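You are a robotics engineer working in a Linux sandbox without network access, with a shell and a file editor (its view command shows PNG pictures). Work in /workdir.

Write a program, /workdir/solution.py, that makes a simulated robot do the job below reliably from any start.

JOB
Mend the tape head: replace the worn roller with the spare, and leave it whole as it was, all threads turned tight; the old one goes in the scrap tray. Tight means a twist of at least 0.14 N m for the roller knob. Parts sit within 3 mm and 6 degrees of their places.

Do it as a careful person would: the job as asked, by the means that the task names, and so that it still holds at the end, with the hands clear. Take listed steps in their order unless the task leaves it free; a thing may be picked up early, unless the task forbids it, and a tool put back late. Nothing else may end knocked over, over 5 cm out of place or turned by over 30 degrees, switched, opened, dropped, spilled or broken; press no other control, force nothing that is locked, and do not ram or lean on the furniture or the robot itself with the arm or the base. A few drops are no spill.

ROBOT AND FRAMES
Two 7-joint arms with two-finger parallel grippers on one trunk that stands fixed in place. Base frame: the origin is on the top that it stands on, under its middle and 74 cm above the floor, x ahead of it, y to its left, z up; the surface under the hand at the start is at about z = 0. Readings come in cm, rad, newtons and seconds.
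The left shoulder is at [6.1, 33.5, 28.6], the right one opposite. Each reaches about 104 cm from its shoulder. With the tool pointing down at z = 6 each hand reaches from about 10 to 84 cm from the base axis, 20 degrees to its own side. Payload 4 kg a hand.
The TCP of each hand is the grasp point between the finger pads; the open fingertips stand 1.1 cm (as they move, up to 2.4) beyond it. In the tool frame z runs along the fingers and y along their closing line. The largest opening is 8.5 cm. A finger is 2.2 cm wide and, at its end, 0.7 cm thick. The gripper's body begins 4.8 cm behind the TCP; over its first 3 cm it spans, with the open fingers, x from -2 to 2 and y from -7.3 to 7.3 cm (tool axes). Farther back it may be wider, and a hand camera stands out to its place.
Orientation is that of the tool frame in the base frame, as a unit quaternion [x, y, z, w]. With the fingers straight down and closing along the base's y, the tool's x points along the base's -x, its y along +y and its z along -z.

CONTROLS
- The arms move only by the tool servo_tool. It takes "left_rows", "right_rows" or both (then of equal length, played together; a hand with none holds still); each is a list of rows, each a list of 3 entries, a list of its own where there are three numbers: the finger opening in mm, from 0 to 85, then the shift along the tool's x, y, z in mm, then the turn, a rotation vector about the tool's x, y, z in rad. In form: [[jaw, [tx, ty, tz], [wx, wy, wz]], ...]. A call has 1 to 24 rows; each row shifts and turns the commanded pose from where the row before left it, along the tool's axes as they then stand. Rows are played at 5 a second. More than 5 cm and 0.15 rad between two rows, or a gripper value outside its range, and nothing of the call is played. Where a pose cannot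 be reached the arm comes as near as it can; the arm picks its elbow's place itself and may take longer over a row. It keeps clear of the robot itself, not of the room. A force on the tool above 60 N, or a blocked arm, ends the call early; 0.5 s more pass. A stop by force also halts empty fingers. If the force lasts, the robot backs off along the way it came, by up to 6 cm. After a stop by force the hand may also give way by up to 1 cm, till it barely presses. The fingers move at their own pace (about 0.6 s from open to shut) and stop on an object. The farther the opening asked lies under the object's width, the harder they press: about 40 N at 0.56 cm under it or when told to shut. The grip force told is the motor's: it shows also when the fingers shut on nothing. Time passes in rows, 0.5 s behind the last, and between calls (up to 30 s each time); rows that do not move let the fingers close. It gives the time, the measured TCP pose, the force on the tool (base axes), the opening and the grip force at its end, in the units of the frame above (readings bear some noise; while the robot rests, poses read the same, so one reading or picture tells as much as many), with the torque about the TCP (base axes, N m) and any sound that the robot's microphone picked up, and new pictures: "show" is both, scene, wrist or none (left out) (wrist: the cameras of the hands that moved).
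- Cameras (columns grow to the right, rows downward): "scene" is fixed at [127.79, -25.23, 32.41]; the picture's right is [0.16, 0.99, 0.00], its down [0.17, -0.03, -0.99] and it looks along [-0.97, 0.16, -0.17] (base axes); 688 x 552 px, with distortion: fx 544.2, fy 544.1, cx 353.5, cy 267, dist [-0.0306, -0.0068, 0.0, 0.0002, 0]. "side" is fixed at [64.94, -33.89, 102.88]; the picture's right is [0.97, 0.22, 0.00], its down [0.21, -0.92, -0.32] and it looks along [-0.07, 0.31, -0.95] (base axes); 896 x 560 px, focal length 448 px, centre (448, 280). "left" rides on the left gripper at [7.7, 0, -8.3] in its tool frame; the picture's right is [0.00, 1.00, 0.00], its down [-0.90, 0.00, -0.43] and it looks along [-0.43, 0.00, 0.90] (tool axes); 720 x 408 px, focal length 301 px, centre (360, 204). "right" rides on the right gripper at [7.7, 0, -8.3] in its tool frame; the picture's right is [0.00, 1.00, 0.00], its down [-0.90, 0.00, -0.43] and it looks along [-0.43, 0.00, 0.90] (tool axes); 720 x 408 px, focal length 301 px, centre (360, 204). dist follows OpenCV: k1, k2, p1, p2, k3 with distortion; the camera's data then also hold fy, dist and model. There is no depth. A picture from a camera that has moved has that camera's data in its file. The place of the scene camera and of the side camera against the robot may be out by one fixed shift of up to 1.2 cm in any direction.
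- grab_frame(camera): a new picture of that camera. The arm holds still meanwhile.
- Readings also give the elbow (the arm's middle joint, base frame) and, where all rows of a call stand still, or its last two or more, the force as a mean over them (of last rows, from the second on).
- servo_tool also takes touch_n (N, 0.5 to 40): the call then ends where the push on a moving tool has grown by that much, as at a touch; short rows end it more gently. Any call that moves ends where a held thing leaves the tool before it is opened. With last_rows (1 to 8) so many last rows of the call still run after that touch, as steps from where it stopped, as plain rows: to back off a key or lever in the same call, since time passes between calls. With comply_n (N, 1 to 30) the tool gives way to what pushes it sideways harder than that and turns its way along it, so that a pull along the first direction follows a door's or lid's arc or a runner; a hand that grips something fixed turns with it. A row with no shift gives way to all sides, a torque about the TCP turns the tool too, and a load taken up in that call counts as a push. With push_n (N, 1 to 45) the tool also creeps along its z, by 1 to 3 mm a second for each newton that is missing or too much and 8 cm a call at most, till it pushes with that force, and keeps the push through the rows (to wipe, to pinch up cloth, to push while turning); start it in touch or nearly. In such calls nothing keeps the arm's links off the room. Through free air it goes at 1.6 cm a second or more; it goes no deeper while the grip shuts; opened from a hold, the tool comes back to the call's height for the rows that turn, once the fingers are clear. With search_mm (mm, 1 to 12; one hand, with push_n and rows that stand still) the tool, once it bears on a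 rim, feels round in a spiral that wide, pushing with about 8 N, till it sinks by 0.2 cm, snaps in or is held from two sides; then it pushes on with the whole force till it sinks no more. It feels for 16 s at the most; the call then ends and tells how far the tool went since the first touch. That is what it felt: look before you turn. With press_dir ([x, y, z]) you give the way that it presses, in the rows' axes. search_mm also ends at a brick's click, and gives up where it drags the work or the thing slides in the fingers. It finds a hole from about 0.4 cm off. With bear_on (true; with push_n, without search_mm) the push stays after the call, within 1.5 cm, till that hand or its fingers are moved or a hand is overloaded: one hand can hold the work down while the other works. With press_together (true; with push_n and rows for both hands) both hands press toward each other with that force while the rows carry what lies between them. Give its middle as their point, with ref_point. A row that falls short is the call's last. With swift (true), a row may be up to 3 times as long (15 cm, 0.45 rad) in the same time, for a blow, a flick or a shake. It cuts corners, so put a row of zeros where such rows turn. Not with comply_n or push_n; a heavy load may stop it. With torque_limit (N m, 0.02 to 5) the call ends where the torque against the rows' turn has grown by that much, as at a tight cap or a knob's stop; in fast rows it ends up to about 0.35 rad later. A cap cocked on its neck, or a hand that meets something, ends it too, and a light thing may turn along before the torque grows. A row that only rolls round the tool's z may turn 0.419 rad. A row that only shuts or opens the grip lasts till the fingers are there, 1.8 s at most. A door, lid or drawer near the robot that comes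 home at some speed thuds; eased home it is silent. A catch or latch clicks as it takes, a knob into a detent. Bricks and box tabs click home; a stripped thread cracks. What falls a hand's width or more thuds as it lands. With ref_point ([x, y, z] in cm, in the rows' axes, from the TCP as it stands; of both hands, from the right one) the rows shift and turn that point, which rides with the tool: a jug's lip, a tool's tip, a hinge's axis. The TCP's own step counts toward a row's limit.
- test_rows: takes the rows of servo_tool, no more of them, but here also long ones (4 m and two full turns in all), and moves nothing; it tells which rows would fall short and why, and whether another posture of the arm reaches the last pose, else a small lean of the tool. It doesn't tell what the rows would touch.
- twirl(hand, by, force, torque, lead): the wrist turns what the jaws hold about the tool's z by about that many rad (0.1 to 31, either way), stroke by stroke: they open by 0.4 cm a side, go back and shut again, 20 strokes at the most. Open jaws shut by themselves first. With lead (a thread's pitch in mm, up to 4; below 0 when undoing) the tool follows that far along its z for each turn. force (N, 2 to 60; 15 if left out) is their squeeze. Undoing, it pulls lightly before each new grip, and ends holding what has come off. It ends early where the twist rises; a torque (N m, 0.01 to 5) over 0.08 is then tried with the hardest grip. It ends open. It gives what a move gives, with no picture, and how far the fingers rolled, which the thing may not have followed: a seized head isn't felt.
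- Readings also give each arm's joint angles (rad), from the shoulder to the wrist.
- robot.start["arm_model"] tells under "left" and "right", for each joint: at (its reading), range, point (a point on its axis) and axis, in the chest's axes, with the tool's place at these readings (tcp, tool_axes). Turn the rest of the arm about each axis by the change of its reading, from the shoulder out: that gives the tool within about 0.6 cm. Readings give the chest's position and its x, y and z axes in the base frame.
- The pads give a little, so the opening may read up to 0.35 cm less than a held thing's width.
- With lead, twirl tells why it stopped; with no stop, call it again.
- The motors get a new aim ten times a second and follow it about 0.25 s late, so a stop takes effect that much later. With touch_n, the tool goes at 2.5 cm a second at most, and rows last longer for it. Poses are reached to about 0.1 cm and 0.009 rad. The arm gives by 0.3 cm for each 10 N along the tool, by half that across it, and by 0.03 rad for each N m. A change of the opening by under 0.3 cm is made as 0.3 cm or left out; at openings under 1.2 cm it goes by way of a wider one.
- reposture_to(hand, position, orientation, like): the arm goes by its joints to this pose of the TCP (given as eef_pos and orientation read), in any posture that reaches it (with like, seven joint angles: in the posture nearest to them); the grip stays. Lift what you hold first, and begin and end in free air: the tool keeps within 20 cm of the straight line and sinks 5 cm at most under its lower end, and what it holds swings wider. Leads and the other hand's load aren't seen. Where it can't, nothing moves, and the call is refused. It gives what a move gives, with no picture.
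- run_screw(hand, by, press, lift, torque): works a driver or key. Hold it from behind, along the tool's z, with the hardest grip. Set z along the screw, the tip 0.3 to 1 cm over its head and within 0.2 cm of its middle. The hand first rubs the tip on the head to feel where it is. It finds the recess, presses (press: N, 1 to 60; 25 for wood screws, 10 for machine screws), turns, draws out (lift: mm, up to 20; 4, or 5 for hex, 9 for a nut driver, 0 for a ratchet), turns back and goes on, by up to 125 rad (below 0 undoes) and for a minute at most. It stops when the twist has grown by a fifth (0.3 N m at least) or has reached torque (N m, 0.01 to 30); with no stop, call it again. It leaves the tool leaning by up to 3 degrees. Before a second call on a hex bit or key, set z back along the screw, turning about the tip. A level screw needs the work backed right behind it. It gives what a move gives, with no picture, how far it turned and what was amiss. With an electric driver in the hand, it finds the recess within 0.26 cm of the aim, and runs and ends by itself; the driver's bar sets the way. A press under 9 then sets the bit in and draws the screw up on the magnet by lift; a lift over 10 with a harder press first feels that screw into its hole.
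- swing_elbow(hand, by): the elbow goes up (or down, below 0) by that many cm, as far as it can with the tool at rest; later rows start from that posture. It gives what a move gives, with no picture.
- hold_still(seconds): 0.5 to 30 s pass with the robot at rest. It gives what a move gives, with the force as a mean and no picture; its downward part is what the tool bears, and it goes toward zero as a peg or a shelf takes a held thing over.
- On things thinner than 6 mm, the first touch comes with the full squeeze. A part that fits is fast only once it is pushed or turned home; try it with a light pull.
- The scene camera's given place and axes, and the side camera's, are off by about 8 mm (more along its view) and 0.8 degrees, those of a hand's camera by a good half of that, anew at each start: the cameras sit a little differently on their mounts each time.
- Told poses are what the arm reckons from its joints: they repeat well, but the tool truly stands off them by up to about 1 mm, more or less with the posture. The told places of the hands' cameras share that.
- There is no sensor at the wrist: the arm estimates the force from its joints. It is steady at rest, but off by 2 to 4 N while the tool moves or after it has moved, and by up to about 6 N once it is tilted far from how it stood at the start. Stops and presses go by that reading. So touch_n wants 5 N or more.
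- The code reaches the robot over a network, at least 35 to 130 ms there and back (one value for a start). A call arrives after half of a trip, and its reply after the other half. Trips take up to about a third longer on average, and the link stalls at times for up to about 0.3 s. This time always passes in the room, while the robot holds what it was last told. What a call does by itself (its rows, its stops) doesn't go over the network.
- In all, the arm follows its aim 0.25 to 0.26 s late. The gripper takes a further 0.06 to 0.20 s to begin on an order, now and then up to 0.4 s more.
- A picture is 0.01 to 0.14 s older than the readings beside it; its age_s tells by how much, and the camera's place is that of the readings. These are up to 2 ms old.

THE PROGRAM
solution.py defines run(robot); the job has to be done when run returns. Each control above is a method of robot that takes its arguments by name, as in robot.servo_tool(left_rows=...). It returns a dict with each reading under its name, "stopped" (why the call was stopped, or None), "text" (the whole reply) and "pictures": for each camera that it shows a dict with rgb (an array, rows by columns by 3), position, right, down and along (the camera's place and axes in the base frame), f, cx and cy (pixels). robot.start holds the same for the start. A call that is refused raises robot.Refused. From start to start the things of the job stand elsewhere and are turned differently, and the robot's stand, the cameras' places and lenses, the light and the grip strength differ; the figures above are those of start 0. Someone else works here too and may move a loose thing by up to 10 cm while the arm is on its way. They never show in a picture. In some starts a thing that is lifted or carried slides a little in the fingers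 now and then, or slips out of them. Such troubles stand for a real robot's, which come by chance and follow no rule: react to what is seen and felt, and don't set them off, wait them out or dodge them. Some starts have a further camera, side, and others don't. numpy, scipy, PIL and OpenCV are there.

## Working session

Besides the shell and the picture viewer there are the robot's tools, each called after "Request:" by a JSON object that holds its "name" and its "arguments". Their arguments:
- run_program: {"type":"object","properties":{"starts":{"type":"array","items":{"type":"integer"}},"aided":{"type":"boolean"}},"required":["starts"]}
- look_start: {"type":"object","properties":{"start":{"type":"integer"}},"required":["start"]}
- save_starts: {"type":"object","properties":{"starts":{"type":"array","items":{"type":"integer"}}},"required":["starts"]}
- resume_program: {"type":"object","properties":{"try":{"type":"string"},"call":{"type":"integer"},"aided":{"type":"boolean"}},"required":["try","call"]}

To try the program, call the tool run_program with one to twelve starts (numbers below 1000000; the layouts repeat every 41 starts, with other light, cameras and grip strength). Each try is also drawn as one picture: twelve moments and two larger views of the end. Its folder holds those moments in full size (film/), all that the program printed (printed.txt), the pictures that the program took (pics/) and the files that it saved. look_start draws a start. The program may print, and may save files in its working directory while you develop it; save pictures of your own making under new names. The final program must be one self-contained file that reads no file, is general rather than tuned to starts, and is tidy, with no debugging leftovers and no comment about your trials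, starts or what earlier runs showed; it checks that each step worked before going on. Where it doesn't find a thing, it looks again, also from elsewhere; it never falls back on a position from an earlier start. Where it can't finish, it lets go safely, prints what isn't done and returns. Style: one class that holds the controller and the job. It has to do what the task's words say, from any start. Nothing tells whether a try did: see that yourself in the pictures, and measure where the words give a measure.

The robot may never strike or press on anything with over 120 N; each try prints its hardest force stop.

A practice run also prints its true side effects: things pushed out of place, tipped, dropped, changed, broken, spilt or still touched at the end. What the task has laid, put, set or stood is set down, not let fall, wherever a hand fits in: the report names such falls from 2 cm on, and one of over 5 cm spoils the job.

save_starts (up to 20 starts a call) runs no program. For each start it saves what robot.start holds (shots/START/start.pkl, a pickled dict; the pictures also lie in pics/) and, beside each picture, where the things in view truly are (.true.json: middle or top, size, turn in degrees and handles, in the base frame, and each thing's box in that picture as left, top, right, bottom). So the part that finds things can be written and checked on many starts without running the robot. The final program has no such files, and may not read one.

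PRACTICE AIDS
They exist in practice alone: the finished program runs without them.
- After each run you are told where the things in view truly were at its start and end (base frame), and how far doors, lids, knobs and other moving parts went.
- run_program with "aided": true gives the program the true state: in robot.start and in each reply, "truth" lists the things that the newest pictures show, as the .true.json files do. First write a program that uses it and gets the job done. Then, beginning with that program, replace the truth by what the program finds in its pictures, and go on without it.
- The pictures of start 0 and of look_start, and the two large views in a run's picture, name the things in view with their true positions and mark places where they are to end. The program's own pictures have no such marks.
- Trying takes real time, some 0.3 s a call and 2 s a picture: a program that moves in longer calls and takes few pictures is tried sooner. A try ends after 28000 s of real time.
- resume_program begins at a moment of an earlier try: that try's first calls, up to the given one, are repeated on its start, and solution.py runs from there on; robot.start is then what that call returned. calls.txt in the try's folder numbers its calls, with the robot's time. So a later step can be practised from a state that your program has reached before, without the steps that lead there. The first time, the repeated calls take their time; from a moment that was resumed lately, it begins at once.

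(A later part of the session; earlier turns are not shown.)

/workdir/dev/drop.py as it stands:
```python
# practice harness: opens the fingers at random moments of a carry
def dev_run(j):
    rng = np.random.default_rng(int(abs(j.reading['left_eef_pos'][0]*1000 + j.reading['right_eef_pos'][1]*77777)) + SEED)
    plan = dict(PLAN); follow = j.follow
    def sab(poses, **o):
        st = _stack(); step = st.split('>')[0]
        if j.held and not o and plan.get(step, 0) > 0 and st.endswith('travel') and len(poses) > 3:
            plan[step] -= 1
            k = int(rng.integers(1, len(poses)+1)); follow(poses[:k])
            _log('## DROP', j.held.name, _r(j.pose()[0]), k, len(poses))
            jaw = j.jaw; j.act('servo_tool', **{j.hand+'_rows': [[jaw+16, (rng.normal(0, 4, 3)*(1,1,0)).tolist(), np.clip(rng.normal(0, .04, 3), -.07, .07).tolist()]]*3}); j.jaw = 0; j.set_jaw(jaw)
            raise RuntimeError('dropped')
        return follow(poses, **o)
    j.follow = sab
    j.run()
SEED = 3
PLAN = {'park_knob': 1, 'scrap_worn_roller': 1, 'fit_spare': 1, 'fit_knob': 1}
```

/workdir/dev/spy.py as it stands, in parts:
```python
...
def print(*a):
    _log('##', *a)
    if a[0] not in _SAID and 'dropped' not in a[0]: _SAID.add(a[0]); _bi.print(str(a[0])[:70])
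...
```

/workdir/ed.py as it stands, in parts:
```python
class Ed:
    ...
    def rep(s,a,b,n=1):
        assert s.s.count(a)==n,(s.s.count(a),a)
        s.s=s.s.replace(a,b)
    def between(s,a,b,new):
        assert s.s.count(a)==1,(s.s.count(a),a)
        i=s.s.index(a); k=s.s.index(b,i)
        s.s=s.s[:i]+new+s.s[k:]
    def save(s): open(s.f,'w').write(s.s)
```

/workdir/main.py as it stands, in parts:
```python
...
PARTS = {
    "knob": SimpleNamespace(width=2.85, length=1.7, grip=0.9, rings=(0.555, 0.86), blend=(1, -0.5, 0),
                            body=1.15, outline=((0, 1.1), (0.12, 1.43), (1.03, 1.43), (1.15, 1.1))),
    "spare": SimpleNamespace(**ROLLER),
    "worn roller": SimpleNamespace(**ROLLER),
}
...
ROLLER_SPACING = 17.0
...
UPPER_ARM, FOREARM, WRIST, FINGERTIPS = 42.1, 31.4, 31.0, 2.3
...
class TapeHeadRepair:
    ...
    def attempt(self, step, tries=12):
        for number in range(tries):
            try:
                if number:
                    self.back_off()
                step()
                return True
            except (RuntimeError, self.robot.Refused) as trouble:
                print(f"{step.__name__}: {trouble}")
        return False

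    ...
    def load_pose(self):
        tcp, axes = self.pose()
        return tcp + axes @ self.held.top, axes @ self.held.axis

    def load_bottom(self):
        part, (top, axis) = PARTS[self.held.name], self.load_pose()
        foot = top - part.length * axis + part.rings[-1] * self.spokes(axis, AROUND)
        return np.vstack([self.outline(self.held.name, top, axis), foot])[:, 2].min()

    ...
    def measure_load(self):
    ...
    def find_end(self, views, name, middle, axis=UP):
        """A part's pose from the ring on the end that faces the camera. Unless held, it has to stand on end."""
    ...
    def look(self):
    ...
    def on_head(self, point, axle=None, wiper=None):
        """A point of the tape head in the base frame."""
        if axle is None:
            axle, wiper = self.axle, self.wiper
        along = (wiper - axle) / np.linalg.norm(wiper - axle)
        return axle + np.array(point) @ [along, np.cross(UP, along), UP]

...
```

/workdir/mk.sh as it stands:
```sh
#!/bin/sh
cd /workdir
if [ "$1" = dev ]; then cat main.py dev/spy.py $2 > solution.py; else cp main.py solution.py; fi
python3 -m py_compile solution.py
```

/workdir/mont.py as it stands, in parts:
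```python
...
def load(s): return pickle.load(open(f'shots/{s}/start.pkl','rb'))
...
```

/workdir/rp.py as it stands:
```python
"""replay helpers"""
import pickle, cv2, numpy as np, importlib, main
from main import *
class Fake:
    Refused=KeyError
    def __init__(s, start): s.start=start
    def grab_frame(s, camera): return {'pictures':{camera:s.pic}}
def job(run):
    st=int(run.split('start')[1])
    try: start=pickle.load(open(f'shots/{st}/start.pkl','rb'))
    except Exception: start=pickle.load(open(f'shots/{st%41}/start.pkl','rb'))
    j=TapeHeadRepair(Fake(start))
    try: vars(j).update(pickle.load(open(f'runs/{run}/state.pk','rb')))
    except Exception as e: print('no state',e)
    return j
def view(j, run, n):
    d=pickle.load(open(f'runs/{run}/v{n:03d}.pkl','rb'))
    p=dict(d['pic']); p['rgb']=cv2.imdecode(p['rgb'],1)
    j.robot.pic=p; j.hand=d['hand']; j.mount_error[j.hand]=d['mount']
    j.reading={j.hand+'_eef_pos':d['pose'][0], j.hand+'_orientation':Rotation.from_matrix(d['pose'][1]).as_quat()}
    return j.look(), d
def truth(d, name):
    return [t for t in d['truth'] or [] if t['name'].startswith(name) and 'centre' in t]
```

View /workdir/v/a.png

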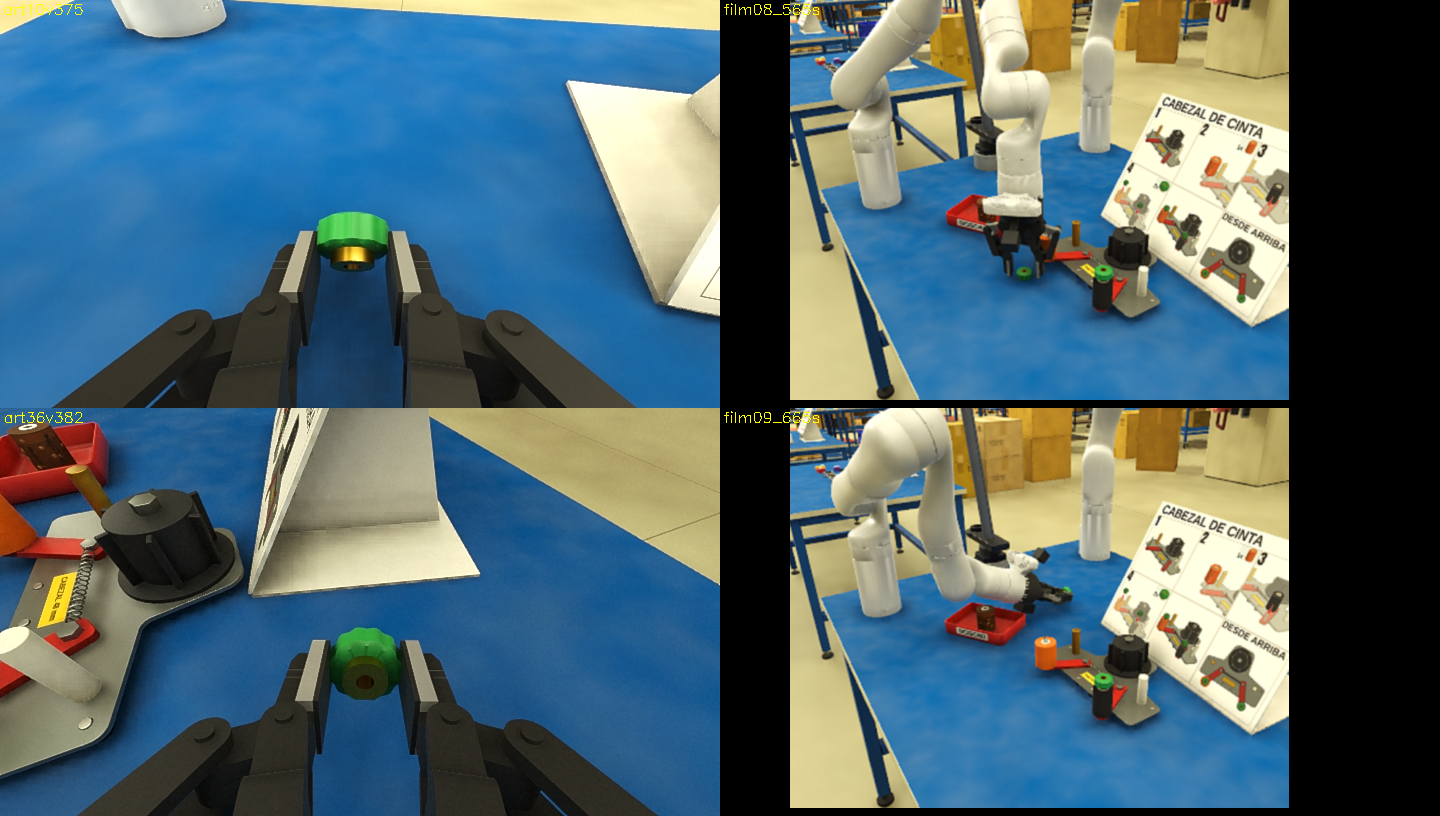

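```bash
cd /workdir && cat > e9.py <<'E'
from ed import Ed
e=Ed()
e.rep('''(0, 0, -17, 4.7), (0, 0, -24, 4.7), (0, 0, -31, 5.0))''','''(0, 0, -17, 4.8), (0, 0, -21, 5.4), (0, 0, -25, 5.8), (0, 0, -31, 5.8))''')
e.rep('''        name, (top, axis) = self.held.name, self.load_pose()
        pose = self.find_end([self.look()], name, top - axis * PARTS[name].length / 2, axis)
        if pose and np.linalg.norm(self.middle(name, pose) - self.pose()[0]) < PARTS[name].length / 2 + 3.2:
''','''        name, (top, axis) = self.held.name, self.load_pose()
        middle = top - axis * PARTS[name].length / 2
        pose = self.find_end([self.look()], name, middle, axis)
        if pose and np.linalg.norm(self.middle(name, pose) - middle) < 3:
''')
e.rep('''        self.measure_load()
        tcp, axes = self.pose()
        if min(self.load_bottom(), (tcp + FINGERTIPS * axes[:, 2])[2]) > floor + 1.2:
''','''        doubt = 1.2 if self.measure_load() else 2.0
        tcp, axes = self.pose()
        if min(self.load_bottom(), (tcp + FINGERTIPS * axes[:, 2])[2]) > floor + doubt:
''')
e.between('''        """Places of the patches that may be this part and not a print of it''','''    def patches(''','''        """Places of the patches that may be this part and not a print of it; the nearest to its last place first."""
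        patches = self.patches(view, name, PARTS[name].length / 2)
        if name not in self.places:
            return [patch.place for patch in patches if patch.mat_around > 0.15]
        off_mat = np.array([self.places[name], self.tray.centre, self.on_head((ROLLER_SPACING / 2, 5, 0))])
        found = [patch.place for patch in patches
                 if patch.mat_around > 0.15 or np.linalg.norm(off_mat - patch.place, axis=1).min() < 14]
        return sorted(found, key=lambda place: np.linalg.norm(place - self.places[name]))

''')
e.save()
E
cat ed.py; python3 e9.py; grep -n "def sightings" -A14 main.py
```

```text
class Ed:
    def __init__(s,f='main.py'): s.f=f; s.s=open(f).read()
    def rep(s,a,b,n=1):
        assert s.s.count(a)==n,(s.s.count(a),a)
        s.s=s.s.replace(a,b)
    def between(s,a,b,new):
        assert s.s.count(a)==1,(s.s.count(a),a)
        i=s.s.index(a); k=s.s.index(b,i)
        s.s=s.s[:i]+new+s.s[k:]
    def save(s): open(s.f,'w').write(s.s)
667:    def sightings(self, view, name):
668-        """Places of the patches that may be this part and not a print of it; the nearest to its last place first."""
669-        patches = self.patches(view, name, PARTS[name].length / 2)
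670-        if name not in self.places:
671-            return [patch.place for patch in patches if patch.mat_around > 0.15]
672-        off_mat = np.array([self.places[name], self.tray.centre, self.on_head((ROLLER_SPACING / 2, 5, 0))])
673-        found = [patch.place for patch in patches
674-                 if patch.mat_around > 0.15 or np.linalg.norm(off_mat - patch.place, axis=1).min() < 14]
675-        return sorted(found, key=lambda place: np.linalg.norm(place - self.places[name]))
676-
677-    def patches(self, view, name, height):
678-        """The patches of a part's colour that are about its size if they lie at this height."""
679-        count, labels, stats, centres = cv2.connectedComponentsWithStats(view.masks[name])
680-        found = []
681-        for label in range(1, count):
```

```bash
cd /workdir && sed -i 's/except (RuntimeError, self.robot.Refused) as trouble/except (RuntimeError, ValueError, cv2.error, self.robot.Refused) as trouble/' main.py && cat > t18.py <<'E'
import glob,pickle,numpy as np,os
for run in sorted(os.listdir('runs')):
    if run<'012': continue
    P={}; out=[]
    for f in sorted(glob.glob(f'runs/{run}/v*.pkl'),key=lambda f:int(f.split('/v')[1][:-4])):
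        d=pickle.load(open(f,'rb'))
        for t in d.get('truth') or []:
            k=t['name']
            if 'centre' in t and k[:4] in ('scra','tape','wipi'):
                c=np.array(t['centre'])
                if k in P and np.linalg.norm(c-P[k])>0.6: out.append((k[:6],f.split('/')[-1][:-4],d['stack'][:22],np.round(c-P[k],1).tolist()))
                P[k]=c
    if out: print(run,out[:3])
E
timeout 550 python3 t18.py
```

```text
021_start37 [('scrap ', 'v270', 'fit_spare>fetch>measur', [1.7, 0.2, 2.8]), ('scrap ', 'v275', 'fit_spare>fetch>set_as', [4.8, -21.0, 3.3]), ('scrap ', 'v280', 'fit_spare>fetch>measur', [0.0, 0.0, 5.2])]
022_start37 [('scrap ', 'v103', 'scrap_worn_roller>loca', [-0.7, 1.0, 0.0])]
```

```bash
cd /workdir && ./mk.sh dev
```

```text
(no output)
```

Request:
{"name": "run_program", "arguments": {"starts": [53,46,57,60,74,77,54,65,55,71,61,64], "aided": true}}

```text
start 53: the program ran to its end; ended at 662 s after 236 calls; force stops 0; side effects: none; picture: runs/023_start53/film.png
truly, at the start (base frame, cm): spare middle [96.6, -4.4, 2.5], turned -31.0 degrees; wiping roller middle [68.5, -9.0, 4.3], turned 0.0 degrees; roller knob middle [51.5, -9.0, 7.8], turned 0.0 degrees; roller knob middle [68.5, -9.0, 7.8], turned 0.0 degrees; worn roller middle [51.5, -9.0, 4.3], turned 0.0 degrees; scrap tray top [36.6, -3.1, 0.4], turned -36.0 degrees; scrap tray middle [36.6, -3.1, 1.5], turned -36.0 degrees; tape head leaflet middle [58.9, 24.6, 13.3], turned -15.0 degrees
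truly, at the end (base frame, cm): spare middle [51.5, -9.0, 4.3], turned -19.0 degrees; wiping roller middle [68.5, -9.0, 4.3], turned 0.0 degrees; roller knob middle [51.5, -9.0, 7.8], turned -52.0 degrees; roller knob middle [68.5, -9.0, 7.8], turned 0.0 degrees; worn roller middle [36.0, -3.0, 2.9], turned 17.0 degrees; scrap tray top [36.6, -3.1, 0.4], turned -36.0 degrees
The knob held a twist of 0.40 N m.
The tape head is mended.

start 46: the program ran to its end; ended at 658 s after 249 calls; force stops 0; side effects: none; picture: runs/023_start46/film.png
truly, at the start (base frame, cm): spare middle [88.7, -10.3, 2.5], turned 98.0 degrees; wiping roller middle [63.5, -14.0, 4.3], turned 0.0 degrees; roller knob middle [46.5, -14.0, 7.8], turned 0.0 degrees; roller knob middle [63.5, -14.0, 7.8], turned 0.0 degrees; worn roller middle [46.5, -14.0, 4.3], turned 0.0 degrees; scrap tray top [28.2, -7.4, 0.4], turned -22.0 degrees; tape head leaflet middle [54.6, 18.5, 13.3], turned 15.0 degrees; scrap tray middle [28.2, -7.4, 1.5], turned -22.0 degrees
truly, at the end (base frame, cm): spare middle [46.6, -14.0, 4.3], turned 107.0 degrees; wiping roller middle [63.5, -14.0, 4.3], turned 0.0 degrees; roller knob middle [46.5, -14.0, 7.8], turned -46.0 degrees; roller knob middle [63.5, -14.0, 7.8], turned 0.0 degrees; worn roller middle [28.0, -7.9, 2.9], turned 24.0 degrees; scrap tray top [28.2, -7.4, 0.4], turned -22.0 degrees
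The knob held a twist of 0.41 N m.
The tape head is mended.

start 57: the program ran to its end; ended at 668 s after 243 calls; force stops 0; side effects: none; picture: runs/023_start57/film.png
truly, at the start (base frame, cm): spare middle [85.0, -1.7, 2.5], turned 40.0 degrees; wiping roller middle [68.5, -9.0, 4.3], turned 0.0 degrees; roller knob middle [51.5, -9.0, 7.8], turned 0.0 degrees; roller knob middle [68.5, -9.0, 7.8], turned 0.0 degrees; worn roller middle [51.5, -9.0, 4.3], turned 0.0 degrees; scrap tray top [37.4, -7.8, 0.4], turned -17.0 degrees; tape head leaflet middle [51.2, 18.8, 13.3], turned 12.0 degrees; scrap tray middle [37.4, -7.8, 1.5], turned -17.0 degrees
truly, at the end (base frame, cm): spare middle [51.6, -9.0, 4.3], turned 45.0 degrees; wiping roller middle [68.5, -9.0, 4.3], turned 0.0 degrees; roller knob middle [51.5, -9.0, 7.8], turned -52.0 degrees; roller knob middle [68.5, -9.0, 7.8], turned 0.0 degrees; worn roller middle [37.0, -8.0, 2.9], turned 11.0 degrees; scrap tray top [37.4, -7.8, 0.4], turned -17.0 degrees
The knob held a twist of 0.46 N m.
The tape head is mended.

start 60: the program ran to its end; ended at 660 s after 229 calls; force stops 0; side effects: none; picture: runs/023_start60/film.png
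truly, at the start (base frame, cm): spare middle [7.7, -11.0, 2.5], turned -47.0 degrees; wiping roller middle [21.0, -8.5, 4.3], turned -90.0 degrees; roller knob middle [21.0, 8.5, 7.8], turned -90.0 degrees; roller knob middle [21.0, -8.5, 7.8], turned -90.0 degrees; worn roller middle [21.0, 8.5, 4.3], turned -90.0 degrees; scrap tray top [22.7, 26.4, 0.4], turned -92.0 degrees; tape head leaflet middle [50.6, -6.0, 13.3], turned -105.0 degrees; scrap tray middle [22.7, 26.4, 1.5], turned -92.0 degrees
truly, at the end (base frame, cm): spare middle [21.0, 8.6, 4.3], turned -51.0 degrees; wiping roller middle [21.0, -8.5, 4.3], turned -90.0 degrees; roller knob middle [21.0, 8.5, 7.8], turned -134.0 degrees; roller knob middle [21.0, -8.5, 7.8], turned -90.0 degrees; worn roller middle [22.0, 25.9, 2.9], turned -109.0 degrees; scrap tray top [22.7, 26.4, 0.4], turned -92.0 degrees; tape head leaflet middle [50.6, -6.0, 13.3], turned -105.0 degrees
The knob held a twist of 0.41 N m.
The tape head is mended.

start 74: the program ran to its end; ended at 768 s after 292 calls; force stops 0; side effects: none; picture: runs/023_start74/film.png
truly, at the start (base frame, cm): spare middle [9.1, -22.3, 2.5], turned -91.0 degrees; wiping roller middle [21.0, -8.5, 4.3], turned -90.0 degrees; roller knob middle [21.0, 8.5, 7.8], turned -90.0 degrees; roller knob middle [21.0, -8.5, 7.8], turned -90.0 degrees; worn roller middle [21.0, 8.5, 4.3], turned -90.0 degrees; scrap tray top [27.5, 31.5, 0.4], turned -104.0 degrees; scrap tray middle [27.5, 31.5, 1.5], turned -104.0 degrees; tape head leaflet middle [56.2, 11.1, 13.3], turned -106.0 degrees
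truly, at the end (base frame, cm): spare middle [21.0, 8.6, 4.3], turned -89.0 degrees; wiping roller middle [21.0, -8.5, 4.3], turned -90.0 degrees; roller knob middle [21.0, 8.5, 7.8], turned -144.0 degrees; roller knob middle [21.0, -8.5, 7.8], turned -90.0 degrees; worn roller middle [27.1, 31.1, 2.9], turned -129.0 degrees; scrap tray top [27.5, 31.5, 0.4], turned -104.0 degrees
The knob held a twist of 0.39 N m.
The tape head is mended.

start 77: the program ran to its end; ended at 697 s after 279 calls; force stops 0; side effects: none; picture: runs/023_start77/film.png
truly, at the start (base frame, cm): spare middle [9.7, -15.8, 2.5], turned -144.0 degrees; wiping roller middle [21.0, -8.5, 4.3], turned -90.0 degrees; roller knob middle [21.0, 8.5, 7.8], turned -90.0 degrees; roller knob middle [21.0, -8.5, 7.8], turned -90.0 degrees; worn roller middle [21.0, 8.5, 4.3], turned -90.0 degrees; scrap tray top [20.5, 27.6, 0.4], turned -86.0 degrees; tape head leaflet middle [53.9, 13.0, 13.3], turned -106.0 degrees; scrap tray middle [20.5, 27.6, 1.5], turned -86.0 degrees
truly, at the end (base frame, cm): spare middle [21.0, 8.5, 4.3], turned -135.0 degrees; wiping roller middle [21.0, -8.5, 4.3], turned -90.0 degrees; roller knob middle [21.0, 8.5, 7.8], turned -131.0 degrees; roller knob middle [21.0, -8.5, 7.8], turned -90.0 degrees; worn roller middle [20.0, 27.0, 2.9], turned -115.0 degrees; scrap tray top [20.5, 27.6, 0.4], turned -86.0 degrees
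The knob held a twist of 0.38 N m.
The tape head is mended.

start 54: the program ran to its end; ended at 776 s after 318 calls; force stops 0; side effects: none; picture: runs/023_start54/film.png
truly, at the start (base frame, cm): spare middle [45.3, 8.9, 2.5], turned 15.0 degrees; wiping roller middle [51.5, 9.0, 4.3], turned -180.0 degrees; roller knob middle [68.5, 9.0, 7.8], turned 180.0 degrees; roller knob middle [51.5, 9.0, 7.8], turned 180.0 degrees; worn roller middle [68.5, 9.0, 4.3], turned 180.0 degrees; scrap tray top [88.5, -1.7, 0.4], turned 172.0 degrees; tape head leaflet middle [67.7, -27.2, 13.3], turned 167.0 degrees
truly, at the end (base frame, cm): spare middle [68.5, 9.0, 4.3], turned 66.0 degrees; wiping roller middle [51.5, 9.0, 4.3], turned -180.0 degrees; roller knob middle [68.5, 9.0, 7.8], turned 110.0 degrees; roller knob middle [51.5, 9.0, 7.8], turned 180.0 degrees; worn roller middle [88.1, -2.1, 2.9], turned 138.0 degrees; scrap tray top [88.5, -1.7, 0.4], turned 172.0 degrees
fit_spare: stopped in row 7 (left hand): the held thing left the tool;
fit_spare: stopped in row 5 (left hand): the held thing left the tool;
The knob held a twist of 0.39 N m.
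The tape head is mended.

start 65: the program ran to its end; ended at 666 s after 225 calls; force stops 0; side effects: none; picture: runs/023_start65/film.png
truly, at the start (base frame, cm): spare middle [45.4, 10.0, 2.5], turned -85.0 degrees; wiping roller middle [51.5, 9.0, 4.3], turned 180.0 degrees; roller knob middle [68.5, 9.0, 7.8], turned 180.0 degrees; roller knob middle [51.5, 9.0, 7.8], turned 180.0 degrees; worn roller middle [68.5, 9.0, 4.3], turned 180.0 degrees; scrap tray top [89.9, 3.2, 0.4], turned 149.0 degrees; tape head leaflet middle [72.6, -22.8, 13.3], turned -175.0 degrees
truly, at the end (base frame, cm): spare middle [68.5, 8.9, 4.3], turned -75.0 degrees; wiping roller middle [51.5, 9.0, 4.3], turned 180.0 degrees; roller knob middle [68.5, 9.0, 7.8], turned 84.0 degrees; roller knob middle [51.5, 9.0, 7.8], turned 180.0 degrees; worn roller middle [90.0, 3.0, 2.9], turned -151.0 degrees; scrap tray top [89.9, 3.2, 0.4], turned 149.0 degrees
The knob held a twist of 0.55 N m.
The tape head is mended.

start 55: the program ran to its end; ended at 647 s after 205 calls; force stops 0; side effects: none; picture: runs/023_start55/film.png
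truly, at the start (base frame, cm): spare middle [68.6, 6.1, 2.5], turned -130.0 degrees; wiping roller middle [68.5, -9.0, 4.3], turned 0.0 degrees; roller knob middle [51.5, -9.0, 7.8], turned 0.0 degrees; roller knob middle [68.5, -9.0, 7.8], turned 0.0 degrees; worn roller middle [51.5, -9.0, 4.3], turned 0.0 degrees; scrap tray top [26.5, -6.1, 0.4], turned 24.0 degrees; tape head leaflet middle [59.4, 25.5, 13.3], turned -12.0 degrees; scrap tray middle [26.5, -6.1, 1.5], turned 24.0 degrees
truly, at the end (base frame, cm): spare middle [51.5, -8.9, 4.3], turned -134.0 degrees; wiping roller middle [68.5, -9.0, 4.3], turned 0.0 degrees; roller knob middle [51.5, -9.0, 7.8], turned -51.0 degrees; roller knob middle [68.5, -9.0, 7.8], turned 0.0 degrees; worn roller middle [26.0, -7.0, 2.9], turned 36.0 degrees; scrap tray top [26.5, -6.1, 0.4], turned 24.0 degrees
The knob held a twist of 0.36 N m.
The tape head is mended.

start 71: the program ran to its end; ended at 699 s after 278 calls; force stops 0; side effects: none; picture: runs/023_start71/film.png
truly, at the start (base frame, cm): spare middle [73.9, 6.0, 2.5], turned 30.0 degrees; wiping roller middle [68.5, -9.0, 4.3], turned 0.0 degrees; roller knob middle [51.5, -9.0, 7.8], turned 0.0 degrees; roller knob middle [68.5, -9.0, 7.8], turned 0.0 degrees; worn roller middle [51.5, -9.0, 4.3], turned 0.0 degrees; scrap tray top [27.4, 2.3, 0.4], turned 35.0 degrees; scrap tray middle [27.4, 2.3, 1.5], turned 35.0 degrees; tape head leaflet middle [63.9, 28.4, 13.3], turned -9.0 degrees
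truly, at the end (base frame, cm): spare middle [51.6, -9.0, 4.3], turned 43.0 degrees; wiping roller middle [68.5, -9.0, 4.3], turned 0.0 degrees; roller knob middle [51.5, -9.0, 7.8], turned -58.0 degrees; roller knob middle [68.5, -9.0, 7.8], turned 0.0 degrees; worn roller middle [27.0, 1.9, 2.9], turned 50.0 degrees; scrap tray top [27.4, 2.3, 0.4], turned 35.0 degrees
fit_spare: stopped in row 6 (right hand): the held thing left the tool
The knob held a twist of 0.42 N m.
The tape head is mended.

start 61: the program ran to its end; ended at 643 s after 204 calls; force stops 0; side effects: none; picture: runs/023_start61/film.png
truly, at the start (base frame, cm): spare middle [53.2, -0.1, 2.5], turned 133.0 degrees; wiping roller middle [54.8, 13.8, 4.3], turned 45.0 degrees; roller knob middle [42.8, 1.8, 7.8], turned 45.0 degrees; roller knob middle [54.8, 13.8, 7.8], turned 45.0 degrees; worn roller middle [42.8, 1.8, 4.3], turned 45.0 degrees; scrap tray top [38.1, -10.8, 0.4], turned 58.0 degrees; tape head leaflet middle [34.5, 32.2, 13.3], turned 45.0 degrees; scrap tray middle [38.1, -10.8, 1.5], turned 58.0 degrees
truly, at the end (base frame, cm): spare middle [42.8, 1.8, 4.3], turned 142.0 degrees; wiping roller middle [54.8, 13.8, 4.3], turned 45.0 degrees; roller knob middle [42.8, 1.8, 7.8], turned -6.0 degrees; roller knob middle [54.8, 13.8, 7.8], turned 45.0 degrees; worn roller middle [38.1, -11.1, 2.9], turned 30.0 degrees; scrap tray top [38.1, -10.8, 0.4], turned 58.0 degrees
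The knob held a twist of 0.59 N m.
The tape head is mended.

start 64: the program ran to its end; ended at 652 s after 237 calls; force stops 0; side effects: none; picture: runs/023_start64/film.png
truly, at the start (base frame, cm): spare middle [84.8, -9.5, 2.5], turned 48.0 degrees; wiping roller middle [63.5, -9.0, 4.3], turned 0.0 degrees; roller knob middle [46.5, -9.0, 7.8], turned 0.0 degrees; roller knob middle [63.5, -9.0, 7.8], turned 0.0 degrees; worn roller middle [46.5, -9.0, 4.3], turned 0.0 degrees; scrap tray top [22.1, 6.4, 0.4], turned 31.0 degrees; tape head leaflet middle [62.5, 24.6, 13.3], turned -2.0 degrees; scrap tray middle [22.1, 6.4, 1.5], turned 31.0 degrees
truly, at the end (base frame, cm): spare middle [46.6, -9.0, 4.3], turned 63.0 degrees; wiping roller middle [63.5, -9.0, 4.3], turned 0.0 degrees; roller knob middle [46.5, -9.0, 7.8], turned -49.0 degrees; roller knob middle [63.5, -9.0, 7.8], turned 0.0 degrees; worn roller middle [22.0, 5.7, 2.9], turned 43.0 degrees; scrap tray top [22.1, 6.4, 0.4], turned 31.0 degrees
The knob held a twist of 0.40 N m.
The tape head is mended.
```

```bash
cd /workdir && for f in runs/0[12]*/log.txt; do t=$(grep -o "(spare,\[[^]]*\],[0-9]*," $f | tail -1); case "$t" in *4.3\],0,) ;; *) echo $f $t;; esac; done | tail -30; grep -oh "(spare,\[[^]]*\],[0-9]*," runs/0[12]*/log.txt | sed 's/.*\],//' | sort -n | uniq -c | awk '{printf "%s:%s ",$2,$1}'; python3 -c "
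import json,glob
d=json.load(open(glob.glob('shots/0/**/*scene*.true.json',recursive=True)[0])); print(json.dumps(d)[:1500])"
```

```text
runs/013_start37/log.txt (spare,[55.5,-21.0,2.5],0,
runs/013_start5/log.txt (spare,[88.7,-10.3,2.5],0,
runs/014_start0/log.txt (spare,[49.3,-15.9,2.7],6,
runs/014_start19/log.txt (spare,[7.7,-11.0,2.5],0,
runs/014_start5/log.txt (spare,[46.6,-14.0,4.3],180,
runs/015_start19/log.txt
runs/016_start19/log.txt (spare,[7.7,-11.0,2.5],0,
runs/016_start33/log.txt (spare,[9.1,-22.3,2.5],0,
runs/016_start36/log.txt (spare,[9.7,-15.8,2.5],0,
runs/017_start1/log.txt (spare,[6.6,6.2,7.3],113,
runs/017_start16/log.txt (spare,[85.0,-1.7,2.5],0,
runs/017_start19/log.txt (spare,[7.7,-11.0,2.5],0,
runs/017_start2/log.txt (spare,[46.5,-14.0,4.3],180,
runs/017_start33/log.txt (spare,[9.1,-22.3,2.5],0,
runs/018_start10/log.txt (spare,[51.4,-14.0,4.3],180,
runs/020_start13/log.txt (spare,[68.6,9.0,4.3],180,
runs/020_start14/log.txt (spare,[68.1,2.6,2.6],73,
runs/020_start25/log.txt (spare,[56.5,18.5,2.5],0,
runs/020_start33/log.txt (spare,[9.1,-22.3,2.5],0,
runs/020_start39/log.txt (spare,[-3.1,18.2,2.5],180,
runs/020_start9/log.txt (spare,[23.9,1.2,2.5],0,
runs/021_start14/log.txt (spare,[51.6,-9.0,4.3],180,
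runs/021_start24/log.txt (spare,[68.5,8.9,4.3],180,
runs/021_start37/log.txt (spare,[47.1,-36.2,9.2],20,
runs/021_start5/log.txt (spare,[108.6,-12.7,2.0],90,
runs/022_start11/log.txt (spare,[58.6,9.0,4.3],180,
runs/022_start17/log.txt (spare,[65.1,-15.7,2.5],0,
runs/022_start3/log.txt (spare,[64.3,-16.1,2.5],0,
runs/022_start36/log.txt (spare,[21.0,8.6,4.3],180,
runs/022_start37/log.txt (spare,[55.5,-21.0,2.5],0,
0,:7861 1,:178 2,:74 3,:28 4,:1 6,:5 10,:1 16,:9 18,:22 19,:11 20,:3 36,:2 64,:18 70,:1 73,:239 74,:4 75,:9 76,:1 88,:1 90,:241 91,:3 93,:1 98,:1 113,:23 120,:10 153,:2 154,:6 167,:1 168,:1 170,:2 177,:3 178,:25 179,:75 180,:586 {"time_s": 0.0, "things": [{"name": "spare", "centre": [59.8, -21.2, 2.5], "size": [4.0, 4.0, 5.0], "yaw": 30.0, "tilt": 0, "foot_top_z": [0.0, 5.0], "box": [295, 386, 326, 433]}, {"name": "wiping roller", "centre": [58.5, -9.0, 4.3], "size": [3.2, 3.2, 5.0], "yaw": 0.0, "tilt": 0, "foot_top_z": [1.8, 6.8], "box": [387, 368, 411, 409]}, {"name": "roller knob", "centre": [41.5, -9.0, 7.8], "size": [2.9, 2.9, 1.7], "yaw": 0.0, "tilt": 0, "foot_top_z": [6.9, 8.6], "box": [366, 323, 384, 336]}, {"name": "roller knob", "centre": [58.5, -9.0, 7.8], "size": [2.9, 2.9, 1.7], "yaw": 0.0, "tilt": 0, "foot_top_z": [6.9, 8.6], "box": [389, 355, 410, 372]}, {"name": "worn roller", "centre": [41.5, -9.0, 4.3], "size": [4.0, 4.0, 5.0], "yaw": 0.0, "tilt": 0, "foot_top_z": [1.8, 6.8], "box": [363, 334, 387, 368]}, {"name": "scrap tray", "top": [19.8, 1.0, 0.4], "size": [14.4, 10.4], "yaw": 29.0}, {"name": "tape head leaflet", "centre": [53.6, 25.3, 13.3], "size": [42.0, 19.3, 26.5], "yaw": 11.0, "tilt": 0, "foot_top_z": [0.0, 26.5], "box": [480, 212, 717, 463]}, {"name": "scrap tray", "centre": [19.8, 1.0, 1.5], "size": [15.0, 11.0, 3.0], "yaw": 29.0, "tilt":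 0, "foot_top_z": [0.0, 3.0], "box": [361, 312, 445, 348]}]}
```

```bash
cd /workdir && cat > t19.py <<'E'
from rp import *
import glob
ims=[]
for run in ('022_start11','021_start24','022_start36','021_start14'):
    j=job(run); got={}
    for f in sorted(glob.glob(f'runs/{run}/v*.pkl'),key=lambda f:int(f.split('/v')[1][:-4])):
        d=pickle.load(open(f,'rb'))
        if 'measure_load' not in d['stack']: continue
        ts=truth(d,'spare')
        if ts and np.linalg.norm(ts[0]['centre']-d['pose'][0])<2 and (ts[0]['tilt']<3 or ts[0]['tilt']>177) and d['pose'][1][2,2]<-0.97:
            got.setdefault(ts[0]['tilt']>90,int(f.split('/v')[1][:-4]))
    for k in (False,True):
        if k in got:
            v,d=view(j,run,got[k]); im=cv2.resize(np.uint8(v.rgb)[220:408,266:454,::-1],None,fx=1.7,fy=1.7,interpolation=cv2.INTER_CUBIC)
            cv2.putText(im,f'{run} {"180" if k else "0"}',(3,14),0,0.5,(0,255,255),1); ims.append(im)
while len(ims)%4: ims.append(0*ims[0])
cv2.imwrite('v/a.png',np.vstack([np.hstack(ims[i:i+4]) for i in range(0,len(ims),4)]))
E
python3 t19.py
```

```text
(no output)
```

View /workdir/v/a.png

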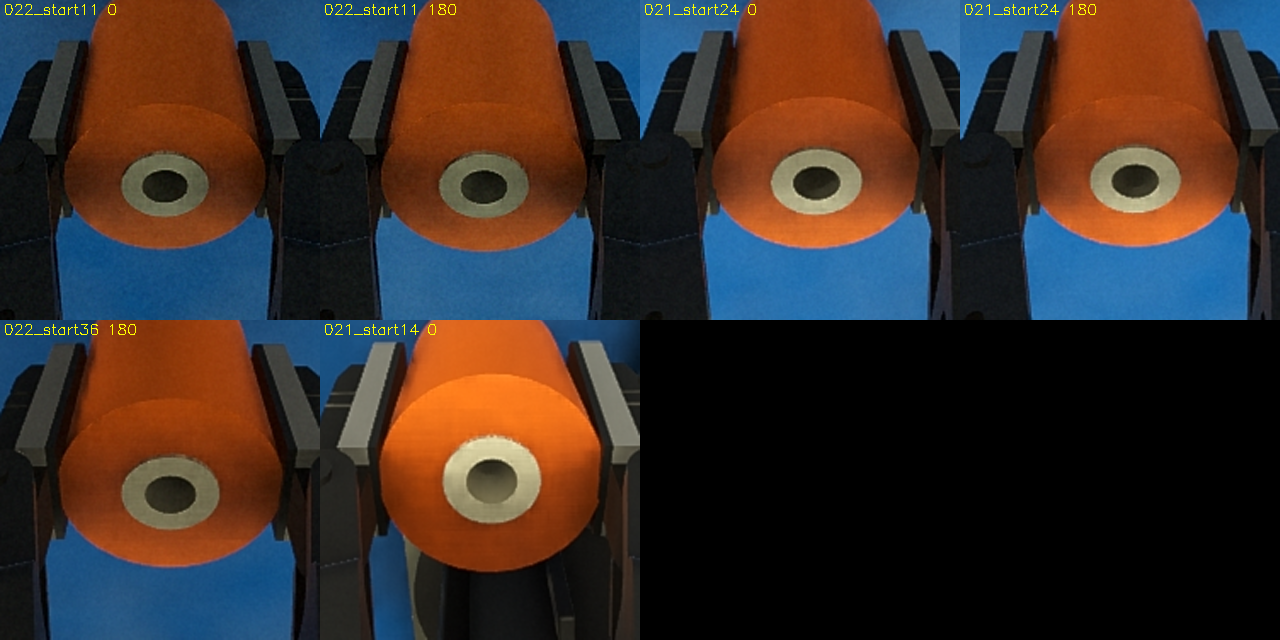

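```bash
cd /workdir && sed -i "s/^SEED = .*/SEED = 5/; s/^PLAN = .*/PLAN = {'fit_spare': 2}/" dev/drop.py && ./mk.sh dev dev/drop.py
```

```text
(no output)
```

Request:
{"name": "run_program", "arguments": {"starts": [82,85,88,90,97,101,102,108,111,116,119,121], "aided": true}}

```text
start 82: the program ran to its end; ended at 778 s after 362 calls; force stops 0; side effects: none; picture: runs/024_start82/film.png
truly, at the start (base frame, cm): spare middle [59.8, -21.2, 2.5], turned 30.0 degrees; wiping roller middle [58.5, -9.0, 4.3], turned 0.0 degrees; roller knob middle [41.5, -9.0, 7.8], turned 0.0 degrees; roller knob middle [58.5, -9.0, 7.8], turned 0.0 degrees; worn roller middle [41.5, -9.0, 4.3], turned 0.0 degrees; scrap tray top [19.8, 1.0, 0.4], turned 29.0 degrees; tape head leaflet middle [53.6, 25.3, 13.3], turned 11.0 degrees; scrap tray middle [19.8, 1.0, 1.5], turned 29.0 degrees
truly, at the end (base frame, cm): spare middle [41.5, -9.0, 4.3], turned 111.0 degrees; wiping roller middle [58.5, -9.0, 4.3], turned 0.0 degrees; roller knob middle [41.5, -9.0, 7.8], turned -46.0 degrees; roller knob middle [58.5, -9.0, 7.8], turned 0.0 degrees; worn roller middle [20.1, 1.1, 2.9], turned 39.0 degrees; scrap tray top [19.8, 1.0, 0.4], turned 29.0 degrees
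fit_spare: stopped in row 3 (right hand): the held thing left the tool
The knob held a twist of 0.36 N m.
The tape head is mended.

start 85: the program ran to its end; ended at 998 s after 600 calls; force stops 0; side effects: none; picture: runs/024_start85/film.png
truly, at the start (base frame, cm): spare middle [64.3, -16.1, 2.5], turned 7.0 degrees; wiping roller middle [73.5, -14.0, 4.3], turned 0.0 degrees; roller knob middle [56.5, -14.0, 7.8], turned 0.0 degrees; roller knob middle [73.5, -14.0, 7.8], turned 0.0 degrees; worn roller middle [56.5, -14.0, 4.3], turned 0.0 degrees; scrap tray top [39.8, -4.2, 0.4], turned -17.0 degrees; scrap tray middle [39.8, -4.2, 1.5], turned -17.0 degrees; tape head leaflet middle [69.2, 22.7, 13.3], turned 4.0 degrees
truly, at the end (base frame, cm): spare middle [69.3, -13.5, 2.7], turned 147.0 degrees; wiping roller middle [73.4, -14.0, 4.3], turned 1.0 degrees; roller knob middle [55.0, -27.9, 0.9], turned -145.0 degrees; roller knob middle [73.5, -14.0, 7.8], turned 0.0 degrees; worn roller middle [39.0, -4.9, 2.9], turned 20.0 degrees; scrap tray top [39.8, -4.2, 0.4], turned -17.0 degrees
fit_spare: stopped in row 4 (right hand): the held thing left the tool
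fit_spare: the fingers close on more than the spare
Not done: fit the spare; screw the knob tight.

start 88: the program ran to its end; ended at 1383 s after 926 calls; force stops 0; side effects: head roller on the floor; picture: runs/024_start88/film.png
truly, at the start (base frame, cm): spare middle [70.2, -2.1, 2.5], turned -71.0 degrees; wiping roller middle [63.5, -14.0, 4.3], turned 0.0 degrees; roller knob middle [46.5, -14.0, 7.8], turned 0.0 degrees; roller knob middle [63.5, -14.0, 7.8], turned 0.0 degrees; worn roller middle [46.5, -14.0, 4.3], turned 0.0 degrees; scrap tray top [33.3, -16.2, 0.4], turned -1.0 degrees; tape head leaflet middle [59.2, 20.4, 13.3], turned 5.0 degrees; scrap tray middle [33.3, -16.2, 1.5], turned -1.0 degrees
truly, at the end (base frame, cm): spare middle [131.9, -120.7, -72.0], turned -10.0 degrees; wiping roller middle [63.5, -13.9, 4.3], turned 3.0 degrees; roller knob middle [53.1, -25.9, 0.9], turned -141.0 degrees; roller knob middle [63.5, -14.0, 7.8], turned 0.0 degrees; worn roller middle [32.9, -17.0, 2.9], turned 18.0 degrees; scrap tray top [33.3, -16.2, 0.4], turned -1.0 degrees
fit_spare: the arm cannot follow any way there
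fit_spare: the spare is nowhere to be seen
Not done: fit the spare; screw the knob tight.

start 90: the program ran to its end; ended at 641 s after 201 calls; force stops 0; side effects: none; picture: runs/024_start90/film.png
truly, at the start (base frame, cm): spare middle [76.0, -6.5, 2.5], turned -90.0 degrees; wiping roller middle [68.5, -9.0, 4.3], turned 0.0 degrees; roller knob middle [51.5, -9.0, 7.8], turned 0.0 degrees; roller knob middle [68.5, -9.0, 7.8], turned 0.0 degrees; worn roller middle [51.5, -9.0, 4.3], turned 0.0 degrees; scrap tray top [26.4, -1.6, 0.4], turned -8.0 degrees; tape head leaflet middle [57.1, 21.2, 13.3], turned -14.0 degrees; scrap tray middle [26.4, -1.6, 1.5], turned -8.0 degrees
truly, at the end (base frame, cm): spare middle [51.5, -9.0, 4.3], turned -79.0 degrees; wiping roller middle [68.5, -9.0, 4.3], turned 0.0 degrees; roller knob middle [51.5, -9.0, 7.8], turned -59.0 degrees; roller knob middle [68.5, -9.0, 7.8], turned 0.0 degrees; worn roller middle [26.1, -1.9, 2.9], turned 31.0 degrees; scrap tray top [26.4, -1.6, 0.4], turned -8.0 degrees
The knob held a twist of 0.46 N m.
The tape head is mended.

start 97: the program ran to its end; ended at 720 s after 313 calls; force stops 0; side effects: none; picture: runs/024_start97/film.png
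truly, at the start (base frame, cm): spare middle [71.8, -21.2, 2.5], turned 63.0 degrees; wiping roller middle [68.5, -14.0, 4.3], turned 0.0 degrees; roller knob middle [51.5, -14.0, 7.8], turned 0.0 degrees; roller knob middle [68.5, -14.0, 7.8], turned 0.0 degrees; worn roller middle [51.5, -14.0, 4.3], turned 0.0 degrees; scrap tray top [27.4, -5.6, 0.4], turned 1.0 degrees; tape head leaflet middle [61.9, 15.6, 13.3], turned 2.0 degrees; scrap tray middle [27.4, -5.6, 1.5], turned 1.0 degrees
truly, at the end (base frame, cm): spare middle [51.5, -14.0, 4.3], turned 37.0 degrees; wiping roller middle [68.5, -14.0, 4.3], turned 0.0 degrees; roller knob middle [51.5, -14.0, 7.8], turned -43.0 degrees; roller knob middle [68.5, -14.0, 7.8], turned 0.0 degrees; worn roller middle [27.0, -6.0, 2.9], turned 29.0 degrees; scrap tray top [27.4, -5.6, 0.4], turned 1.0 degrees
The knob held a twist of 0.37 N m.
The tape head is mended.

start 101: the program ran to its end; ended at 556 s after 290 calls; force stops 0; side effects: none; picture: runs/024_start101/film.png
truly, at the start (base frame, cm): spare middle [7.7, -11.0, 2.5], turned -47.0 degrees; wiping roller middle [21.0, -8.5, 4.3], turned -90.0 degrees; roller knob middle [21.0, 8.5, 7.8], turned -90.0 degrees; roller knob middle [21.0, -8.5, 7.8], turned -90.0 degrees; worn roller middle [21.0, 8.5, 4.3], turned -90.0 degrees; scrap tray top [22.7, 26.4, 0.4], turned -92.0 degrees; tape head leaflet middle [50.6, -6.0, 13.3], turned -105.0 degrees; scrap tray middle [22.7, 26.4, 1.5], turned -92.0 degrees
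truly, at the end (base frame, cm): spare middle [7.2, 1.8, 1.9], turned -10.0 degrees; wiping roller middle [21.0, -8.5, 4.3], turned -90.0 degrees; roller knob middle [8.9, 11.9, 0.9], turned 157.0 degrees; roller knob middle [21.0, -8.5, 7.8], turned -90.0 degrees; worn roller middle [23.2, 26.1, 2.9], turned -109.0 degrees; scrap tray top [22.7, 26.4, 0.4], turned -92.0 degrees; tape head leaflet middle [50.6, -6.0, 13.3], turned -105.0 degrees
fit_spare: the arm falls short
Not done: fit the spare; screw the knob tight.
set_aside: the arm cannot follow any way there
set_aside: the arm falls short

start 102: the program ran to its end; ended at 803 s after 366 calls; force stops 0; side effects: none; picture: runs/024_start102/film.png
truly, at the start (base frame, cm): spare middle [53.2, -0.1, 2.5], turned 133.0 degrees; wiping roller middle [54.8, 13.8, 4.3], turned 45.0 degrees; roller knob middle [42.8, 1.8, 7.8], turned 45.0 degrees; roller knob middle [54.8, 13.8, 7.8], turned 45.0 degrees; worn roller middle [42.8, 1.8, 4.3], turned 45.0 degrees; scrap tray top [38.1, -10.8, 0.4], turned 58.0 degrees; tape head leaflet middle [34.5, 32.2, 13.3], turned 45.0 degrees; scrap tray middle [38.1, -10.8, 1.5], turned 58.0 degrees
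truly, at the end (base frame, cm): spare middle [42.8, 1.8, 4.3], turned 83.0 degrees; wiping roller middle [54.8, 13.8, 4.3], turned 45.0 degrees; roller knob middle [42.8, 1.8, 7.8], turned -7.0 degrees; roller knob middle [54.8, 13.8, 7.8], turned 45.0 degrees; worn roller middle [37.9, -11.0, 2.9], turned 25.0 degrees; scrap tray top [38.0, -10.9, 0.4], turned 58.0 degrees
The knob held a twist of 0.40 N m.
The tape head is mended.

start 108: the program ran to its end; ended at 732 s after 332 calls; force stops 0; side effects: none; picture: runs/024_start108/film.png
truly, at the start (base frame, cm): spare middle [74.4, -17.0, 2.5], turned -80.0 degrees; wiping roller middle [63.5, -14.0, 4.3], turned 0.0 degrees; roller knob middle [46.5, -14.0, 7.8], turned 0.0 degrees; roller knob middle [63.5, -14.0, 7.8], turned 0.0 degrees; worn roller middle [46.5, -14.0, 4.3], turned 0.0 degrees; scrap tray top [23.6, -17.5, 0.4], turned -27.0 degrees; tape head leaflet middle [68.0, 17.8, 13.3], turned 7.0 degrees; scrap tray middle [23.6, -17.5, 1.5], turned -27.0 degrees
truly, at the end (base frame, cm): spare middle [46.5, -14.0, 4.3], turned -19.0 degrees; wiping roller middle [63.5, -14.0, 4.3], turned 0.0 degrees; roller knob middle [46.5, -14.0, 7.8], turned -54.0 degrees; roller knob middle [63.5, -14.0, 7.8], turned 0.0 degrees; worn roller middle [23.1, -17.9, 2.9], turned 11.0 degrees; scrap tray top [23.6, -17.5, 0.4], turned -27.0 degrees
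The knob held a twist of 0.41 N m.
The tape head is mended.

start 111: the program ran to its end; ended at 802 s after 361 calls; force stops 0; side effects: none; picture: runs/024_start111/film.png
truly, at the start (base frame, cm): spare middle [74.1, -14.8, 2.5], turned -4.0 degrees; wiping roller middle [68.5, -9.0, 4.3], turned 0.0 degrees; roller knob middle [51.5, -9.0, 7.8], turned 0.0 degrees; roller knob middle [68.5, -9.0, 7.8], turned 0.0 degrees; worn roller middle [51.5, -9.0, 4.3], turned 0.0 degrees; scrap tray top [26.1, 0.1, 0.4], turned 22.0 degrees; tape head leaflet middle [68.4, 24.7, 13.3], turned -1.0 degrees; scrap tray middle [26.1, 0.1, 1.5], turned 22.0 degrees
truly, at the end (base frame, cm): spare middle [51.5, -9.0, 4.3], turned 132.0 degrees; wiping roller middle [68.5, -9.0, 4.3], turned 8.0 degrees; roller knob middle [51.5, -9.0, 7.8], turned -54.0 degrees; roller knob middle [68.5, -9.0, 7.8], turned 0.0 degrees; worn roller middle [25.9, -0.2, 2.9], turned 37.0 degrees; scrap tray top [26.1, 0.1, 0.4], turned 22.0 degrees
fit_spare: stopped in row 6 (right hand): the held thing left the tool
The knob held a twist of 0.36 N m.
The tape head is mended.

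start 116: the program ran to its end; ended at 732 s after 313 calls; force stops 0; side effects: none; picture: runs/024_start116/film.png
truly, at the start (base frame, cm): spare middle [86.4, -3.5, 2.5], turned 115.0 degrees; wiping roller middle [68.5, -9.0, 4.3], turned 0.0 degrees; roller knob middle [51.5, -9.0, 7.8], turned 0.0 degrees; roller knob middle [68.5, -9.0, 7.8], turned 0.0 degrees; worn roller middle [51.5, -9.0, 4.3], turned 0.0 degrees; scrap tray top [36.6, -6.2, 0.4], turned 33.0 degrees; tape head leaflet middle [60.5, 28.6, 13.3], turned 8.0 degrees; scrap tray middle [36.6, -6.2, 1.5], turned 33.0 degrees
truly, at the end (base frame, cm): spare middle [51.5, -9.0, 4.3], turned 48.0 degrees; wiping roller middle [68.5, -9.0, 4.3], turned 0.0 degrees; roller knob middle [51.5, -9.0, 7.8], turned -52.0 degrees; roller knob middle [68.5, -9.0, 7.8], turned 0.0 degrees; worn roller middle [36.0, -6.0, 2.9], turned 42.0 degrees; scrap tray top [36.6, -6.2, 0.4], turned 33.0 degrees
The knob held a twist of 0.36 N m.
The tape head is mended.

start 119: the program ran to its end; ended at 795 s after 388 calls; force stops 0; side effects: none; picture: runs/024_start119/film.png
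truly, at the start (base frame, cm): spare middle [55.5, -21.0, 2.5], turned -7.0 degrees; wiping roller middle [68.5, -14.0, 4.3], turned 0.0 degrees; roller knob middle [51.5, -14.0, 7.8], turned 0.0 degrees; roller knob middle [68.5, -14.0, 7.8], turned 0.0 degrees; worn roller middle [51.5, -14.0, 4.3], turned 0.0 degrees; scrap tray top [36.3, -2.2, 0.4], turned 19.0 degrees; scrap tray middle [36.3, -2.2, 1.5], turned 19.0 degrees; tape head leaflet middle [71.8, 21.4, 13.3], turned -2.0 degrees
truly, at the end (base frame, cm): spare middle [51.5, -14.0, 4.3], turned 39.0 degrees; wiping roller middle [68.5, -14.0, 4.3], turned 0.0 degrees; roller knob middle [51.5, -14.0, 7.8], turned -47.0 degrees; roller knob middle [68.5, -14.0, 7.8], turned 0.0 degrees; worn roller middle [36.1, -2.1, 2.9], turned 46.0 degrees; scrap tray top [36.3, -2.2, 0.4], turned 19.0 degrees
fit_spare: stopped in row 7 (right hand): the held thing left the tool
The knob held a twist of 0.38 N m.
The tape head is mended.

start 121: the program ran to its end; ended at 762 s after 323 calls; force stops 0; side effects: none; picture: runs/024_start121/film.png
truly, at the start (base frame, cm): spare middle [28.5, -17.8, 2.5], turned -128.0 degrees; wiping roller middle [21.0, -8.5, 4.3], turned -90.0 degrees; roller knob middle [21.0, 8.5, 7.8], turned -90.0 degrees; roller knob middle [21.0, -8.5, 7.8], turned -90.0 degrees; worn roller middle [21.0, 8.5, 4.3], turned -90.0 degrees; scrap tray top [24.8, 22.6, 0.4], turned -74.0 degrees; tape head leaflet middle [55.7, -5.1, 13.3], turned -71.0 degrees; scrap tray middle [24.8, 22.6, 1.5], turned -74.0 degrees
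truly, at the end (base frame, cm): spare middle [21.0, 8.5, 4.3], turned 156.0 degrees; wiping roller middle [21.0, -8.5, 4.3], turned -90.0 degrees; roller knob middle [21.0, 8.5, 7.8], turned -129.0 degrees; roller knob middle [21.0, -8.5, 7.8], turned -90.0 degrees; worn roller middle [24.9, 21.9, 2.9], turned -95.0 degrees; scrap tray top [24.8, 22.6, 0.4], turned -74.0 degrees; tape head leaflet middle [55.7, -5.1, 13.3], turned -71.0 degrees
The knob held a twist of 0.42 N m.
The tape head is mended.
```

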